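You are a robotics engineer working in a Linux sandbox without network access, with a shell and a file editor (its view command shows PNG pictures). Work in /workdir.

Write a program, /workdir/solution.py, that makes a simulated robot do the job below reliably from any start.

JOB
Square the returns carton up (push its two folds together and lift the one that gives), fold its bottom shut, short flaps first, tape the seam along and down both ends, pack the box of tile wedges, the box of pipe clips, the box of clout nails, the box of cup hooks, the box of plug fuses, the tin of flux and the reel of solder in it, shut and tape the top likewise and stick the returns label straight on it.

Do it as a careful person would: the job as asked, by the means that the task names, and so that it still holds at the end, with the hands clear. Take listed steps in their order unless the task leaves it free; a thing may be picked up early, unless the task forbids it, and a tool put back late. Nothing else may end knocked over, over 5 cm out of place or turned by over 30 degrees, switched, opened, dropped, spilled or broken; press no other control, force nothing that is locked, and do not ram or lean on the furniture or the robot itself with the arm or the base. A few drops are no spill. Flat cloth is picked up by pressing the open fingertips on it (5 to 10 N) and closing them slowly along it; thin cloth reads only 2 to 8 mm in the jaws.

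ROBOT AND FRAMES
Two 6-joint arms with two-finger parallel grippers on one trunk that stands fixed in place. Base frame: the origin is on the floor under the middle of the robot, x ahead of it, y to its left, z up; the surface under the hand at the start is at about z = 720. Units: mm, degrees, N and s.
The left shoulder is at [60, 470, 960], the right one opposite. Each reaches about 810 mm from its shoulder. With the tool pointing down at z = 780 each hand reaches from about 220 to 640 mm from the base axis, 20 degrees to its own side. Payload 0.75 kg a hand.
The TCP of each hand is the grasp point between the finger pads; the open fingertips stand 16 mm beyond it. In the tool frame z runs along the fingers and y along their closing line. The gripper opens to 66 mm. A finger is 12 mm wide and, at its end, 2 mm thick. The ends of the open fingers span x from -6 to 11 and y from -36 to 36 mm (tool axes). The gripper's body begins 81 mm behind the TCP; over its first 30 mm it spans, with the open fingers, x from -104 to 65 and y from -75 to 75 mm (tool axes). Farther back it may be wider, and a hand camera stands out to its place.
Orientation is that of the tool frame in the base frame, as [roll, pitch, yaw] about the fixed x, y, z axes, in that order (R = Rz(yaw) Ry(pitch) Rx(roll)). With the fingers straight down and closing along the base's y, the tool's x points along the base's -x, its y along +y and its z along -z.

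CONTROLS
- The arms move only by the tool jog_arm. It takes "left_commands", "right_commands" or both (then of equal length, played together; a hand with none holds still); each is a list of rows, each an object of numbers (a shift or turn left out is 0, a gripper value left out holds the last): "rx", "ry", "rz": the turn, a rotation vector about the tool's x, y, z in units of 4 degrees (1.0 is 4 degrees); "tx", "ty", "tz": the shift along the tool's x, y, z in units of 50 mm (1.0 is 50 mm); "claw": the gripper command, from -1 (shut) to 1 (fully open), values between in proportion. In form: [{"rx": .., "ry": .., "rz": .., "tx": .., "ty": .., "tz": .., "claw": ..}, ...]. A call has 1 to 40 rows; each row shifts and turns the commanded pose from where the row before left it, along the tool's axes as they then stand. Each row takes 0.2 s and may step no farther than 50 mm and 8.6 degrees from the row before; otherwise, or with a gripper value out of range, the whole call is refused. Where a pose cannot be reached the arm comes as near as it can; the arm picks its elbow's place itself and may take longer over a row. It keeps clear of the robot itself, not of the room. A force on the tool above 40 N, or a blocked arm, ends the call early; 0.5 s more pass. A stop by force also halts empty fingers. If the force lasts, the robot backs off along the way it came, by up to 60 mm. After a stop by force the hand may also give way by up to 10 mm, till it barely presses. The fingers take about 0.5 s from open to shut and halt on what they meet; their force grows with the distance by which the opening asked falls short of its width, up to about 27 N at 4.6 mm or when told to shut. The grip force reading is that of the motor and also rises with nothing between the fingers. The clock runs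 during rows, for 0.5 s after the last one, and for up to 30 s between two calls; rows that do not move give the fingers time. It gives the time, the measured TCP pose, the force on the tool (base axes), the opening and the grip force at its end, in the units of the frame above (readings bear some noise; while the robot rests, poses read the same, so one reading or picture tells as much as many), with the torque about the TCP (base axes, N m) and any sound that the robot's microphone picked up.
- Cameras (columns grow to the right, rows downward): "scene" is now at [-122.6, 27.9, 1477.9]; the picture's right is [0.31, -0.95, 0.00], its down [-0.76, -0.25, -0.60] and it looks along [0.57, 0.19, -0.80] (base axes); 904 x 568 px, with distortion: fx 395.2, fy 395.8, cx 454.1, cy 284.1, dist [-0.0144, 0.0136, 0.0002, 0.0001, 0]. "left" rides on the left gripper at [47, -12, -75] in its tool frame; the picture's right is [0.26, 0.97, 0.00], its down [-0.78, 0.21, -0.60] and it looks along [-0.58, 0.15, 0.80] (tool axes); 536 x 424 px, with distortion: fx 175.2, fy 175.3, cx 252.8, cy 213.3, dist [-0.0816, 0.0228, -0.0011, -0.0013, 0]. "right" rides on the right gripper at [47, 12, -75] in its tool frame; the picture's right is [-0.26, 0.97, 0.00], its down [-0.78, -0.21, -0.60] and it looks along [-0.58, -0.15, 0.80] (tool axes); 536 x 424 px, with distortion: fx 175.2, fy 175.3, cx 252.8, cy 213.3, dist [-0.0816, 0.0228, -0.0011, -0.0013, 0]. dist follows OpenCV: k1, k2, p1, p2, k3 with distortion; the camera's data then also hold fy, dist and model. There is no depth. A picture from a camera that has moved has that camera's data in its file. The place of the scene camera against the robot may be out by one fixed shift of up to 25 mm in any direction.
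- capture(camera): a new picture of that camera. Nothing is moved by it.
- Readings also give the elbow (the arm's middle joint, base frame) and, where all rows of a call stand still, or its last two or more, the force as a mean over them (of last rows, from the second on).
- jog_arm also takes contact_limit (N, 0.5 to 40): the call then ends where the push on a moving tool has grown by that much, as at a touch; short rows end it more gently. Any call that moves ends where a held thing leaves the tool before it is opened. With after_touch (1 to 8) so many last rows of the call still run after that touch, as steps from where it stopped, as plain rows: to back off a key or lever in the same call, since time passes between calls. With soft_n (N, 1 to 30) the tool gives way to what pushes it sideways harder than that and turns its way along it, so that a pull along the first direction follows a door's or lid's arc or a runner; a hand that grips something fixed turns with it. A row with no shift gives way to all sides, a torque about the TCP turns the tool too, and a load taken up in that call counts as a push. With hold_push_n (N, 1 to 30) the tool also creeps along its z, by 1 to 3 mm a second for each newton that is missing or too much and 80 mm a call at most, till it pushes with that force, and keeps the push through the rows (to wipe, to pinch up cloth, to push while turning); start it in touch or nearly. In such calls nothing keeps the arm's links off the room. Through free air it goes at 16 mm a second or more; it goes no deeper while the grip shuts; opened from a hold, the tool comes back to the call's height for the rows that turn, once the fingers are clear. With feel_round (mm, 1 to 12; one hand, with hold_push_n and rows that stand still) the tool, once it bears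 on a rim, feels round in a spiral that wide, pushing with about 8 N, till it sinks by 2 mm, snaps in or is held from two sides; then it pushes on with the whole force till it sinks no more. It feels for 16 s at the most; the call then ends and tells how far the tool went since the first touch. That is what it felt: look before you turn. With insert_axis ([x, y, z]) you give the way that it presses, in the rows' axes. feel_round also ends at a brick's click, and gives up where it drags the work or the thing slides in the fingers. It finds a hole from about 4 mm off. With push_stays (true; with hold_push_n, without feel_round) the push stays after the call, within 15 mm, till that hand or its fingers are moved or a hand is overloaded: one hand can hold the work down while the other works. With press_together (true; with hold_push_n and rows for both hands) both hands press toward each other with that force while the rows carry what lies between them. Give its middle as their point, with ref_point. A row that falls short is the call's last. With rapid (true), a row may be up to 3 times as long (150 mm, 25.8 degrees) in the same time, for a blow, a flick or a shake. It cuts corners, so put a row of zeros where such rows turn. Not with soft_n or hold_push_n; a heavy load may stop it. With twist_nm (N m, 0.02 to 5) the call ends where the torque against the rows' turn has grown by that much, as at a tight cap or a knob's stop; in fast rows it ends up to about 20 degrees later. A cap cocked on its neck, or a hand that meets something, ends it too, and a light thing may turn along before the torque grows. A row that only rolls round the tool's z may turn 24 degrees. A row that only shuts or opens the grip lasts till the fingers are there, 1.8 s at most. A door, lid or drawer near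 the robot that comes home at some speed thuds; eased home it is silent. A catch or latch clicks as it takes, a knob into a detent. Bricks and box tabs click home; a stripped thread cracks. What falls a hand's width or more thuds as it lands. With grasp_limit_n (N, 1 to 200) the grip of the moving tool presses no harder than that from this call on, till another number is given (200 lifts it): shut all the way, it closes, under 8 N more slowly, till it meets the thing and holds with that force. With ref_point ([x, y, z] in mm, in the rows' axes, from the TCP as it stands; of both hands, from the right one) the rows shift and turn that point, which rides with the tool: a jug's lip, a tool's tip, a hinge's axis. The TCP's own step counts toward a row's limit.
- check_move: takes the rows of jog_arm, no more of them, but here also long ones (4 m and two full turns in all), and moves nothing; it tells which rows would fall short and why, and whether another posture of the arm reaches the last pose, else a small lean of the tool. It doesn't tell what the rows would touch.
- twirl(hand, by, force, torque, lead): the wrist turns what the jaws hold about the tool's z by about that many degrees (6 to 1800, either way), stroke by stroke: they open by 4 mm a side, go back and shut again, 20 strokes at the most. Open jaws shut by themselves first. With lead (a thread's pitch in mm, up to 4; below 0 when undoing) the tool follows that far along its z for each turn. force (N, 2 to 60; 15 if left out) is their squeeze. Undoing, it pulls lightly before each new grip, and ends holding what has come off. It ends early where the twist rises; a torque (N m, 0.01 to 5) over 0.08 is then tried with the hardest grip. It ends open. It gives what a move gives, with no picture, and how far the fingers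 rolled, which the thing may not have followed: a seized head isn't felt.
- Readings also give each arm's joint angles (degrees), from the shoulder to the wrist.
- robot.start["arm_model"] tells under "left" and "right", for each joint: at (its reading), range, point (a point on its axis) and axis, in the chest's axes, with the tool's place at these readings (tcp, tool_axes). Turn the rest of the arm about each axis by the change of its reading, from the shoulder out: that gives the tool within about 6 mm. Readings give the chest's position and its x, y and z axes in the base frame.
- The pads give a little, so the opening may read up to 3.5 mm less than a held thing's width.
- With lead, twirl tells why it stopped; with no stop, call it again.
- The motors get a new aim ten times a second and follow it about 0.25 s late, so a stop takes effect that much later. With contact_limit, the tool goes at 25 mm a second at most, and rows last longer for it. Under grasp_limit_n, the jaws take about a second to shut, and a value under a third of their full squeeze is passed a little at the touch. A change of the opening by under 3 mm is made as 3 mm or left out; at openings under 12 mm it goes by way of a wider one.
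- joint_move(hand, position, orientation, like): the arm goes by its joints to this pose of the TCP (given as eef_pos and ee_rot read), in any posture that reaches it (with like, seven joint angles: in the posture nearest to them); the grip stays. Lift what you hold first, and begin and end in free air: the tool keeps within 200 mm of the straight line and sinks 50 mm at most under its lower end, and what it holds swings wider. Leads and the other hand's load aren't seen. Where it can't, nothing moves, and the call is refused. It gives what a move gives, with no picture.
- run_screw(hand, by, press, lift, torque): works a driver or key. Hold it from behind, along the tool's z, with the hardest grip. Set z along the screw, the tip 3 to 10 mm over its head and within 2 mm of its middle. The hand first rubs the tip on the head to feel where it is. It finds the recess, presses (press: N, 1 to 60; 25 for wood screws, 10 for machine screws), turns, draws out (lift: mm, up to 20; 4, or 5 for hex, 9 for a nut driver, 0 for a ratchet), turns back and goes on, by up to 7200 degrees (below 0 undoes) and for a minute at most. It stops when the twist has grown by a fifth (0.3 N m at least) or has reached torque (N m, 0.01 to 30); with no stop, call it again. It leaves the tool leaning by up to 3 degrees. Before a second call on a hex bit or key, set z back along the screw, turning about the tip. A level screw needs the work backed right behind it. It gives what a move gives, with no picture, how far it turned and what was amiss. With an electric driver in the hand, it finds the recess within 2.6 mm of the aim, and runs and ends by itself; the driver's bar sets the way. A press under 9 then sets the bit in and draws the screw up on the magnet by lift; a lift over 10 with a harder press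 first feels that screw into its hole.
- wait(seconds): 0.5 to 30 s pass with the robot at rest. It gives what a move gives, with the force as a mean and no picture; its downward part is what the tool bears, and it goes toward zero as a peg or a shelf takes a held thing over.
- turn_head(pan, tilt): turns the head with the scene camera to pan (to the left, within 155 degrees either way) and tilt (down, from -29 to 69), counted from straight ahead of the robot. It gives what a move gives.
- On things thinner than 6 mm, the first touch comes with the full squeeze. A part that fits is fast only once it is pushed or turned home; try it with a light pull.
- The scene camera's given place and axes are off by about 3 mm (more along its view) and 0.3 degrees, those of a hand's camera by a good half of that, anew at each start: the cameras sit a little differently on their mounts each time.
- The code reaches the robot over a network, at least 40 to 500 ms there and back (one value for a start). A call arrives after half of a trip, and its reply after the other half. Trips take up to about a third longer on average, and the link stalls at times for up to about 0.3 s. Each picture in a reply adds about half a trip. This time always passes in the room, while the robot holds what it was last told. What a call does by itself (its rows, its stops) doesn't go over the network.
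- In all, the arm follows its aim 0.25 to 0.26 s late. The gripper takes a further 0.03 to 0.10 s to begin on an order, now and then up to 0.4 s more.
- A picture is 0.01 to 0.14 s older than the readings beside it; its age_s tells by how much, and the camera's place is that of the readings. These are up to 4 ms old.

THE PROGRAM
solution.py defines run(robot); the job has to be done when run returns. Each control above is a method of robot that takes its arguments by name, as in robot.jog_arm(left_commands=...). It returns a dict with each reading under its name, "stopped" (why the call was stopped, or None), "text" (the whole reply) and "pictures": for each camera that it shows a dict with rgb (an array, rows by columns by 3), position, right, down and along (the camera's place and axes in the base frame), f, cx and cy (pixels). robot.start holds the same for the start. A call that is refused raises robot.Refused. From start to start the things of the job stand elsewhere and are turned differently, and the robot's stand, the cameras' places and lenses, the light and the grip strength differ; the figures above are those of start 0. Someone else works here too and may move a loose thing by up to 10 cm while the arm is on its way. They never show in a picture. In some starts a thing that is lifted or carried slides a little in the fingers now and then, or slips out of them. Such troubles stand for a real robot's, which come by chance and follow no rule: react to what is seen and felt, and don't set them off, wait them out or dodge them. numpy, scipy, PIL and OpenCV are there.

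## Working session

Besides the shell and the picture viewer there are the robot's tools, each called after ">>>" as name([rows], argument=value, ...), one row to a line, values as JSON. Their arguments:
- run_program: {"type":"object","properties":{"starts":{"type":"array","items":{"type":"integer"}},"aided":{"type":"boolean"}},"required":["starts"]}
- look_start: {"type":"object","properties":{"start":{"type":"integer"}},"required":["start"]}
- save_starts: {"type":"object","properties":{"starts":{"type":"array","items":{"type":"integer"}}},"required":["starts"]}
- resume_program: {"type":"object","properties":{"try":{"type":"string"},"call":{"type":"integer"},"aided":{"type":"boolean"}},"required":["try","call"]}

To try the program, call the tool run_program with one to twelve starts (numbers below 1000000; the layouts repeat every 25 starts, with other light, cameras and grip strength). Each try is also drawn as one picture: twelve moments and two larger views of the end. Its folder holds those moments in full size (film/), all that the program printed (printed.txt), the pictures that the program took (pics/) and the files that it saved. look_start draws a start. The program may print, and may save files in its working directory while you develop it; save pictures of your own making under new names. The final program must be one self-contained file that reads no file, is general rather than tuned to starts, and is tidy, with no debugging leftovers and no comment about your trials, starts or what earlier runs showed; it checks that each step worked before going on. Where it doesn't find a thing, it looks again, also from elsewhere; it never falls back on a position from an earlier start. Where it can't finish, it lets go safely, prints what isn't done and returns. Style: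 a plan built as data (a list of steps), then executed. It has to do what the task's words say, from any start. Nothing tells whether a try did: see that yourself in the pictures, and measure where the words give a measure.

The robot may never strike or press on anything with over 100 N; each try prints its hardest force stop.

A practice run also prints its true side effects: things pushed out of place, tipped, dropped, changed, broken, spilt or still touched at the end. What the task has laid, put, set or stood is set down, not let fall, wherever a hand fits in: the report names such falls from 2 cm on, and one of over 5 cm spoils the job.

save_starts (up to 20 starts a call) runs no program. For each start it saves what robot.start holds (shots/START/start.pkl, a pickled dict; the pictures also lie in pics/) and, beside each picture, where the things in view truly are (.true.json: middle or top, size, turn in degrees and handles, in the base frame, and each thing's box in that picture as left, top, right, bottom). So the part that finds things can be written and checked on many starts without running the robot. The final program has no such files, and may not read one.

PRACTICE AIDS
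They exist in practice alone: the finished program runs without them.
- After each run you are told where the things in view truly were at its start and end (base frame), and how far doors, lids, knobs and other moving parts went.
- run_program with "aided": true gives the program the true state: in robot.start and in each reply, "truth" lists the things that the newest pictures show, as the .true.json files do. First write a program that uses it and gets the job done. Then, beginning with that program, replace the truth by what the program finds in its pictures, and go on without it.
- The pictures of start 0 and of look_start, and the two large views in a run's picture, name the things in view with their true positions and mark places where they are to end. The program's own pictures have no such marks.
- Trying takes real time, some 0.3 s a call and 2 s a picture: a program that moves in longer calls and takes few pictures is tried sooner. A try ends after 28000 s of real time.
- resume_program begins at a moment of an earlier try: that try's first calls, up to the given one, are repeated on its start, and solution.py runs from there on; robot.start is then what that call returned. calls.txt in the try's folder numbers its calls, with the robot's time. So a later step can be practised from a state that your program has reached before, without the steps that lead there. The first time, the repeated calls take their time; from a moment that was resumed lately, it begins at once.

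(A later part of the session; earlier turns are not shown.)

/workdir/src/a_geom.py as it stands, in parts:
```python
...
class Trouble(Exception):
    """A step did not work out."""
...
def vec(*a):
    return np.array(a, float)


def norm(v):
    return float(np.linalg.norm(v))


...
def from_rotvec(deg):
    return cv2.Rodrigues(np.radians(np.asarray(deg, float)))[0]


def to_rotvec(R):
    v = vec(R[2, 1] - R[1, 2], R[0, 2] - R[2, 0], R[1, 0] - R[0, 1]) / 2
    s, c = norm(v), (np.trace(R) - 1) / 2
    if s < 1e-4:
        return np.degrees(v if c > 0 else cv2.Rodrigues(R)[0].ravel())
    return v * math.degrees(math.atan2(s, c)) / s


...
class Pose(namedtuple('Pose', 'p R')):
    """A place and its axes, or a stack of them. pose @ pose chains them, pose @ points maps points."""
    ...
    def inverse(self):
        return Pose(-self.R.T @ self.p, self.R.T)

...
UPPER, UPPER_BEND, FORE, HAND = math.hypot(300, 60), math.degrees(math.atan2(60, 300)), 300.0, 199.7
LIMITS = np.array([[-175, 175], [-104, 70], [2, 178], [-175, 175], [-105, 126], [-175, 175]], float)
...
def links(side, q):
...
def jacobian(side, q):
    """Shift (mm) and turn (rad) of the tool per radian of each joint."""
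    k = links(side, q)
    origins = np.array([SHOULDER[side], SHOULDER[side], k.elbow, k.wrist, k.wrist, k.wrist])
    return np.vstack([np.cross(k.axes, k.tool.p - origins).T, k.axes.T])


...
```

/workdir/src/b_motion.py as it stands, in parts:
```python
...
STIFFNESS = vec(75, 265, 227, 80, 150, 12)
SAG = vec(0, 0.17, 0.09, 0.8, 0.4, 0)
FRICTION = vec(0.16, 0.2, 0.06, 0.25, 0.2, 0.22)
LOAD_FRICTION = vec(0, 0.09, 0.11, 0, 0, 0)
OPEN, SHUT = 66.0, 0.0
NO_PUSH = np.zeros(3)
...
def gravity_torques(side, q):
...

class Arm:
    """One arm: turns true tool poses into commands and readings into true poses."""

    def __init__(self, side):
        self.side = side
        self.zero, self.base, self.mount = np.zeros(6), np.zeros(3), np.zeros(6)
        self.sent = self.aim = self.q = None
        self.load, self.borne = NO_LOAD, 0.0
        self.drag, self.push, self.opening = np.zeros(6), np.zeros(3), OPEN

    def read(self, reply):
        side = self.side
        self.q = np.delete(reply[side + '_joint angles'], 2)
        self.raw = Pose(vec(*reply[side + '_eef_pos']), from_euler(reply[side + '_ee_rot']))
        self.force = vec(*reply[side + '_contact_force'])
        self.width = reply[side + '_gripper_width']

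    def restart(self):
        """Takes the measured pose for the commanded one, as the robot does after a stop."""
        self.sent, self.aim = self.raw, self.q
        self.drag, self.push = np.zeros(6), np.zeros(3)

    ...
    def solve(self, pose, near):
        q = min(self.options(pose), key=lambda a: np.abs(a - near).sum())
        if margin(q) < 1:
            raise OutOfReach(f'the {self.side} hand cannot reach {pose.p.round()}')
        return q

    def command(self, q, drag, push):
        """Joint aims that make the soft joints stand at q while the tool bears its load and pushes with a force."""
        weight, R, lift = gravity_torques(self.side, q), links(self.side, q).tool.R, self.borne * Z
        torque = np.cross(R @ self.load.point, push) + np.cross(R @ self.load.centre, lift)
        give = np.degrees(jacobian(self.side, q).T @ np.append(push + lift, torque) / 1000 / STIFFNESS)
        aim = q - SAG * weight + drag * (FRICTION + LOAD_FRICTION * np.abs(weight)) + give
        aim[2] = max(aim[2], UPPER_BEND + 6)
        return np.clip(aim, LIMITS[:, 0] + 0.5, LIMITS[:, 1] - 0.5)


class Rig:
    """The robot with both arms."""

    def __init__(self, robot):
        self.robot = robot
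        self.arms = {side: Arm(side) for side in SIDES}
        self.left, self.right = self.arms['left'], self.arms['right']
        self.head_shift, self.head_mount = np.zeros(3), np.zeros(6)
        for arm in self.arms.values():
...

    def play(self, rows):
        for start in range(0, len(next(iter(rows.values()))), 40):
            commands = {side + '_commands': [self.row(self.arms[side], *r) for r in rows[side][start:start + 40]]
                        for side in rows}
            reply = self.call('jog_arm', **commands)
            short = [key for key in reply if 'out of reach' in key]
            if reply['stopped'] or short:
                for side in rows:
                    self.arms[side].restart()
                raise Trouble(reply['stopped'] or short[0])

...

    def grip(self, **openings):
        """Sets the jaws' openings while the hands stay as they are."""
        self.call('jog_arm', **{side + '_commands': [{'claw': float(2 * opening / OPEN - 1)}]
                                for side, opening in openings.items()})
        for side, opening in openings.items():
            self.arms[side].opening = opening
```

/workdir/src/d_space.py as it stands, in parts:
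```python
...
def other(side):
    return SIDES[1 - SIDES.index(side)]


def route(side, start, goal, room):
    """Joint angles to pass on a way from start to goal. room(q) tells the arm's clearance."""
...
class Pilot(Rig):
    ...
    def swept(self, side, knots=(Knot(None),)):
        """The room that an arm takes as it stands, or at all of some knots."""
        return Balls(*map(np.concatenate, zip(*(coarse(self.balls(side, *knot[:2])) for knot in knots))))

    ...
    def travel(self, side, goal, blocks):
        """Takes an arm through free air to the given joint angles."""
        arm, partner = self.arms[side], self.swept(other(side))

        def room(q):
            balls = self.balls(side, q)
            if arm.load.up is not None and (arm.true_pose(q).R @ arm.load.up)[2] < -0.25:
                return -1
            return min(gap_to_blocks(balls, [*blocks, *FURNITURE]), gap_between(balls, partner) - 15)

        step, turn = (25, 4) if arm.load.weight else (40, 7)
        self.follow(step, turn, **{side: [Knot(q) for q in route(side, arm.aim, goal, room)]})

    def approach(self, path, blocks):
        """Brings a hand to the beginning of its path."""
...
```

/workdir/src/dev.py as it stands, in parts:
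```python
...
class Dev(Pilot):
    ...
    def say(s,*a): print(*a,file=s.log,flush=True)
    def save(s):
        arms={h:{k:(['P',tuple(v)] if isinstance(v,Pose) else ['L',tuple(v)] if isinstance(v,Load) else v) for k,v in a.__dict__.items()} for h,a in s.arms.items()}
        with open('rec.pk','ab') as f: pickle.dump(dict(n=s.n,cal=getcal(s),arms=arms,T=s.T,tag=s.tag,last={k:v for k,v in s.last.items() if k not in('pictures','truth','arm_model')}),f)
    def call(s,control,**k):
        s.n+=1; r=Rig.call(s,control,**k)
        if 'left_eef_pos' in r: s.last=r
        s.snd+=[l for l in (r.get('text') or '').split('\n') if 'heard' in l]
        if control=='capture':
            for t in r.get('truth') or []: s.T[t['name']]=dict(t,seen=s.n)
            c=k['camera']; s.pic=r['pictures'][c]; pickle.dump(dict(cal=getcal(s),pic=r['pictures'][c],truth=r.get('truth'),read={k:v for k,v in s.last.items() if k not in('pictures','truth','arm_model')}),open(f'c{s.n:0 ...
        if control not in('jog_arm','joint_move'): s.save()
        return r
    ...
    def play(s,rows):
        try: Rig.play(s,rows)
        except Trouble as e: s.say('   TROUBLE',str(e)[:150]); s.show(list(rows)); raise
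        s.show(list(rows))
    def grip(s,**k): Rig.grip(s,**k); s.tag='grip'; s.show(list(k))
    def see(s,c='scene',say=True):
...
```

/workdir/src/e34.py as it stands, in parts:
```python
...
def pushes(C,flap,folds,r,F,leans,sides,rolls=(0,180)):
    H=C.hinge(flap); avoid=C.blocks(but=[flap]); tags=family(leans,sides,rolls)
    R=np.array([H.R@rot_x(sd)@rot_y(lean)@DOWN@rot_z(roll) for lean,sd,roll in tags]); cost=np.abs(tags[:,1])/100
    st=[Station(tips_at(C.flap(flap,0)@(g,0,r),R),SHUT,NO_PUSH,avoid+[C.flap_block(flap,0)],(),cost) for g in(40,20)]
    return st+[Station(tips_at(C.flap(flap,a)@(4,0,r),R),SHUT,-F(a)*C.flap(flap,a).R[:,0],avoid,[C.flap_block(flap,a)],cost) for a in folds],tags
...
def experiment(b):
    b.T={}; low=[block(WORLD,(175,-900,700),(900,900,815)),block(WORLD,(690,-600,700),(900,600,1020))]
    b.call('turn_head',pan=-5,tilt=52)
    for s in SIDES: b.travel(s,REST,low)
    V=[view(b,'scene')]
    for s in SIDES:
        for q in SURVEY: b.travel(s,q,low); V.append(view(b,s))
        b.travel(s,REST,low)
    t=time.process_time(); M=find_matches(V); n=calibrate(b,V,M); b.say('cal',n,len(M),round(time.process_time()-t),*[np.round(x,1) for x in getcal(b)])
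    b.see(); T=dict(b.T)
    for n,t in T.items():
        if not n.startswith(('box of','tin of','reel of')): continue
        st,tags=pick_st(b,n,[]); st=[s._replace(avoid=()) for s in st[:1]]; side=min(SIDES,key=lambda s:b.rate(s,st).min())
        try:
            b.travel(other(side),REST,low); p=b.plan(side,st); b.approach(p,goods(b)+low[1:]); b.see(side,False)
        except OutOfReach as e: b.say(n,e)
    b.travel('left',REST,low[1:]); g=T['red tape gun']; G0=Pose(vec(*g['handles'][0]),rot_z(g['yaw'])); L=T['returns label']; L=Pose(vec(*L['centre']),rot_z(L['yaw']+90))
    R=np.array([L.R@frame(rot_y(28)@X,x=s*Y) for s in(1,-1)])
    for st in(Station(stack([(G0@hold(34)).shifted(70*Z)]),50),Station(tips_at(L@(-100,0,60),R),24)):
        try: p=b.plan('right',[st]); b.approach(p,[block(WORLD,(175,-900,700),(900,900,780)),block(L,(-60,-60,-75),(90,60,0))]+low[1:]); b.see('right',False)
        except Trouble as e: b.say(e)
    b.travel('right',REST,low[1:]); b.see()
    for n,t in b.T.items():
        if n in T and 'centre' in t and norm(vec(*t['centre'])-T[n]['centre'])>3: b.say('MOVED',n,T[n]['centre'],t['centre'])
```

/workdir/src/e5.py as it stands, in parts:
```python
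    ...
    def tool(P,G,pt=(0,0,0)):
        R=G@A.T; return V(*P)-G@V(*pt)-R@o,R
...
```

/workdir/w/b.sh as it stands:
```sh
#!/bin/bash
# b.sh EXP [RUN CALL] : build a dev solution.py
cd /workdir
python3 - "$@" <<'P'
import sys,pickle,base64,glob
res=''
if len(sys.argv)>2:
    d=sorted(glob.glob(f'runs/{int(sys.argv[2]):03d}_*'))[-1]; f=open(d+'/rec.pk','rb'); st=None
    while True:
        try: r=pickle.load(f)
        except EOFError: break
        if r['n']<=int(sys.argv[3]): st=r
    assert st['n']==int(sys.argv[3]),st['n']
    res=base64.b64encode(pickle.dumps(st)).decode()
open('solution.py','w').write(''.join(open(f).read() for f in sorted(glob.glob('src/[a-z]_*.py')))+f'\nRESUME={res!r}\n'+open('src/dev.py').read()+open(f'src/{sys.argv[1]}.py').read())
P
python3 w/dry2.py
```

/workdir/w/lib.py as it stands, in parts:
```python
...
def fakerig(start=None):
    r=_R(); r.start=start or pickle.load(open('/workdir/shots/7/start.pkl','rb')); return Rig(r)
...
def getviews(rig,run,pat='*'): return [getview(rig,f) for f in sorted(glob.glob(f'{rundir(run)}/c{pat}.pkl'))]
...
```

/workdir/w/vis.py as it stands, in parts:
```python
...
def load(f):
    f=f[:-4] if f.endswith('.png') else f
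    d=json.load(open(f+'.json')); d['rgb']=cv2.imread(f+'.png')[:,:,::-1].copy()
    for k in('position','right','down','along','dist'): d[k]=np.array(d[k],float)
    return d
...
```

```bash
cd /workdir; python3 - <<'E'
s=open('src/b_motion.py').read()
s=s.replace('''SAG = vec(0, 0.17, 0.09, 0.8, 0.4, 0)
FRICTION = vec(0.16, 0.2, 0.06, 0.25, 0.2, 0.22)
LOAD_FRICTION = vec(0, 0.09, 0.11, 0, 0, 0)
''','''# How far each joint rests from its aim: by its load, by friction and by friction under load; and the doubt in that.
LAG = np.array([[0, 0.08, 0.04, 0.3, 0.15, 0], [0.12, 0.2, 0.1, 0.25, 0.2, 0.2], [0, 0.07, 0.09, 0, 0, 0]]).T
LAG_DOUBT = np.array([[0.01, 0.08, 0.06, 0.6, 0.5, 0.01], [0.08] * 6, [0.01, 0.03, 0.03, 0.01, 0.01, 0.01]]).T
''')
s=s.replace('''

class Arm:''','''

def lag_terms(side, q, drag):
    weight = gravity_torques(side, q)
    return np.column_stack([weight, -drag, -drag * np.abs(weight)])


def across(aims, bias):
    """Joint aims, changed so that the wrist passes its straight posture in one step, bias degrees beside it."""
    aims = np.array(aims)
    aims[:, 4] = np.copysign(np.maximum(np.abs(aims[:, 4]), 1.5), aims[:, 4])
    for i in np.flatnonzero(aims[:-1, 4] * aims[1:, 4] < 0):
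        roll = aims[i, 3] - aims[i + 1, 3] + math.degrees(bias * (1 / aims[i + 1, 4] - 1 / aims[i, 4]))
        aims[i + 1] += (0, 0, 0, roll, 0, -roll)
    return aims


class Arm:''')
s=s.replace('''        self.sent = self.aim = self.q = None
''','''        self.sent = self.order = self.aim = self.q = None
        self.lag, self.rests = LAG.copy(), []
''')
s=s.replace("self.sent, self.aim = self.raw, self.q","self.sent, self.order, self.aim = self.raw, self.q, self.q")
a=s.index('    def command(self, q, drag, push):'); b=s.index('class Rig:')
s=s[:a]+'''    def learn(self):
        """Refits the joints' lag to where the arm has come to rest in free air."""
        if self.borne or abs(self.q[4]) < 12 or self.q[2] < 35 or np.abs(self.q - self.order).max() > 4:
            return
        self.rests.append((lag_terms(self.side, self.q, self.drag), self.q - self.order))
        terms, errors = map(np.array, zip(*self.rests))
        for i in range(6):
            prior = (0.3 / LAG_DOUBT[i]) ** 2
            self.lag[i] = np.linalg.solve(terms[:, i].T @ terms[:, i] + np.diag(prior),
                                          terms[:, i].T @ errors[:, i] + prior * LAG[i])

    def head_for(self, knot):
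        """The joint aims that make the soft joints stand at a knot while the tool bears its load and pushes."""
        self.drag = np.clip(self.drag + (knot.q - self.aim) / 0.4, -1, 1)
        self.aim, self.push = knot.q, knot.push
        self.borne += np.clip(self.load.weight - self.borne, -1.5, 1.5)
        R, lift = links(self.side, self.aim).tool.R, self.borne * Z
        torque = np.cross(R @ self.load.point, self.push) + np.cross(R @ self.load.centre, lift)
        give = np.degrees(jacobian(self.side, self.aim).T @ np.append(self.push + lift, torque) / 1000 / STIFFNESS)
        order = self.aim + give - (self.lag * lag_terms(self.side, self.aim, self.drag)).sum(1)
        order[2] = max(order[2], UPPER_BEND + 6)
        return np.clip(order, LIMITS[:, 0] + 0.5, LIMITS[:, 1] - 0.5)

    def rows_to(self, orders):
        """Rows for jog_arm that pass the given joint aims, and the commanded pose that they end at."""
        rows, sent = [], self.sent
        for order in orders:
            delta = sent.inverse() @ links(self.side, order).tool
            turn = to_rotvec(delta.R)
            part = min(1, 49.5 / (norm(delta.p) + 1e-9), 8.55 / (norm(turn) + 1e-9))
            shift, turn = part * delta.p, part * turn
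            sent = sent @ Pose(shift, from_rotvec(turn))
            rows.append(dict(zip(('tx', 'ty', 'tz', 'rx', 'ry', 'rz'), [*(shift / 50).tolist(), *(turn / 4).tolist()])))
        return rows, sent


def claw(opening):
    return float(2 * opening / OPEN - 1)


'''+s[b:]
a=s.index('    def play(self, rows):'); b=s.index('    def grip(self')
s=s[:a]+'''    def play(self, knots):
        for start in range(0, len(next(iter(knots.values()))), 40):
            reply = self.call('jog_arm', **{side + '_commands': self.rows(self.arms[side], knots[side][start:start + 40])
                                            for side in knots})
            short = [key for key in reply if 'out of reach' in key]
            if reply['stopped'] or short:
                for side in knots:
                    self.arms[side].restart()
                raise Trouble(reply['stopped'] or short[0])

    def rows(self, arm, knots):
        orders = np.array([arm.order] + [arm.head_for(knot) for knot in knots])
        delicate = np.any(orders[:-1, 4] * orders[1:, 4] < 0)
        for bias in (0, 0.35, -0.35, 0.7, -0.7, 1.1, -1.1, 0):
            bent = across(orders, bias)[1:]
            rows, sent = arm.rows_to(bent)
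            if not delicate or 'every row is in reach' in self.call('check_move', **{arm.side + '_commands': rows}):
                break
        arm.sent, arm.order = sent, bent[-1]
        for row, knot in zip(rows, knots):
            if knot.opening is not None:
                row['claw'], arm.opening = claw(knot.opening), knot.opening
        return rows

'''+s[b:]
s=s.replace("[{'claw': float(2 * opening / OPEN - 1)}]\n                                for side","[{'claw': claw(opening)}] for side")
open('src/b_motion.py','w').write(s)
s=open('src/d_space.py').read()
s=s.replace('''for q in route(side, arm.aim, goal, room)]})
''','''for q in route(side, arm.aim, goal, room)]})
        arm.learn()
''')
s=s.replace('''        arm, partner = self.arms[side], self.swept(other(side))

''','''        arm, partner = self.arms[side], self.swept(other(side))
        if np.abs(goal - arm.aim).max() < 0.1:
            return

''')
open('src/d_space.py','w').write(s)
s=open('src/dev.py').read()
s=s.replace("        if control not in('jog_arm','joint_move'): s.save()","        if control=='check_move':\n            if 'every row is in reach' not in r: s.say('   check:',r['text'][:110])\n        elif control not in('jog_arm','joint_move'): s.save()")
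open('src/dev.py','w').write(s)
s=open('src/e34.py').read()
s=s.replace("    b.see(); T=dict(b.T)","    b.say('lag',*[np.round(a.lag.T[:,1:5],2).tolist() for a in b.arms.values()]); b.see(); T=dict(b.T)")
open('src/e34.py','w').write(s)
E
cat w/dry2.py; w/b.sh e34
```

```text
# dry run against a perfect kinematic robot
import os,pickle,numpy as np,base64
os.makedirs('/workdir/w/dry',exist_ok=True); src=open('/workdir/solution.py').read(); os.chdir('/workdir/w/dry')
if os.path.exists('rec.pk'): os.remove('rec.pk')
G={'__name__':'sol'}; exec(src,G); g=type('g',(),G)
S=pickle.load(open('/workdir/shots/7/start.pkl','rb'))
class Fake:
    class Refused(Exception): pass
    def __init__(s):
        s.start=S; s.st={k:v for k,v in S.items() if k!='pictures'}
        s.P={h:G['Pose'](np.array(S[h+'_eef_pos']),G['from_euler'](S[h+'_ee_rot'])) for h in('left','right')}
        if G['RESUME']:
            st=pickle.loads(base64.b64decode(G['RESUME'])); s.st=dict(st['last']); s.P={h:G['Pose'](*st['arms'][h]['sent'][1]) for h in s.P}
        s.st={k:v for k,v in s.st.items() if 'out of reach' not in k}
    def put(s,h,P,like=None):
        q0=np.delete(like or s.st[h+'_joint angles'],2); q=min(G['postures'](h,P),key=lambda x:np.abs(x-q0).sum())
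        s.P[h]=P; s.st=dict(s.st,**{h+'_eef_pos':list(P.p),h+'_ee_rot':G['to_euler'](P.R),h+'_joint angles':list(np.insert(q,2,0))},stopped=None,text='')
    def jog_arm(s,**k):
        for h in('left','right'):
            for r in k.get(h+'_commands') or []:
                t=50*np.array([r.get(a,0) for a in('tx','ty','tz')]); v=4*np.array([r.get(a,0) for a in('rx','ry','rz')]); s.put(h,s.P[h]@G['Pose'](t,G['from_rotvec'](v)))
        return s.st
    def joint_move(s,hand,position,orientation,like=None): s.put(hand,G['Pose'](np.array(position),G['from_euler'](orientation)),like); return s.st
    def capture(s,camera): return {'pictures':{camera:{}},'truth':[]}
    def __getattr__(s,n): return lambda **k:s.st
G['run'](Fake()); t=open('log.txt').read()
print('\n'.join(t.split('\n')[-16:]) if 'Traceback' in t or 'File' in t or 'TROUBLE' in t else 'dry ok')
2  L 312,471,1054 e -1,1,1 r1 F 0,0,-1 w66
3  R 312,-471,1054 e -1,-1,1 r1 F 0,1,0 w66
   [4s]
Traceback (most recent call last):
  File "<string>", line 900, in run
  File "<string>", line 1038, in experiment
  File "<string>", line 1033, in view
  File "<string>", line 405, in __init__
KeyError: 'rgb'

   [5s]
```

```bash
cd /workdir; cat > w/t1.py <<'E'
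exec(open('/workdir/w/lib.py').read())
g=fakerig(); V=getviews(g,'runs/050_start0')
v=[v for v in V if v.n==55][0]; a=v.rgb[:,:,::-1]
H=[cv2.resize(v.rgb[:,:,::-1],None,fx=.42,fy=.42,interpolation=cv2.INTER_AREA) for v in V if v.n in(58,62,66,69,73,77,84,87)]
im=np.vstack([a[:,:900],np.hstack(H[:4]),np.hstack(H[4:])]); cv2.imwrite('w/m.jpg',im)
E
python3 w/t1.py
```

```text
(no output)
```

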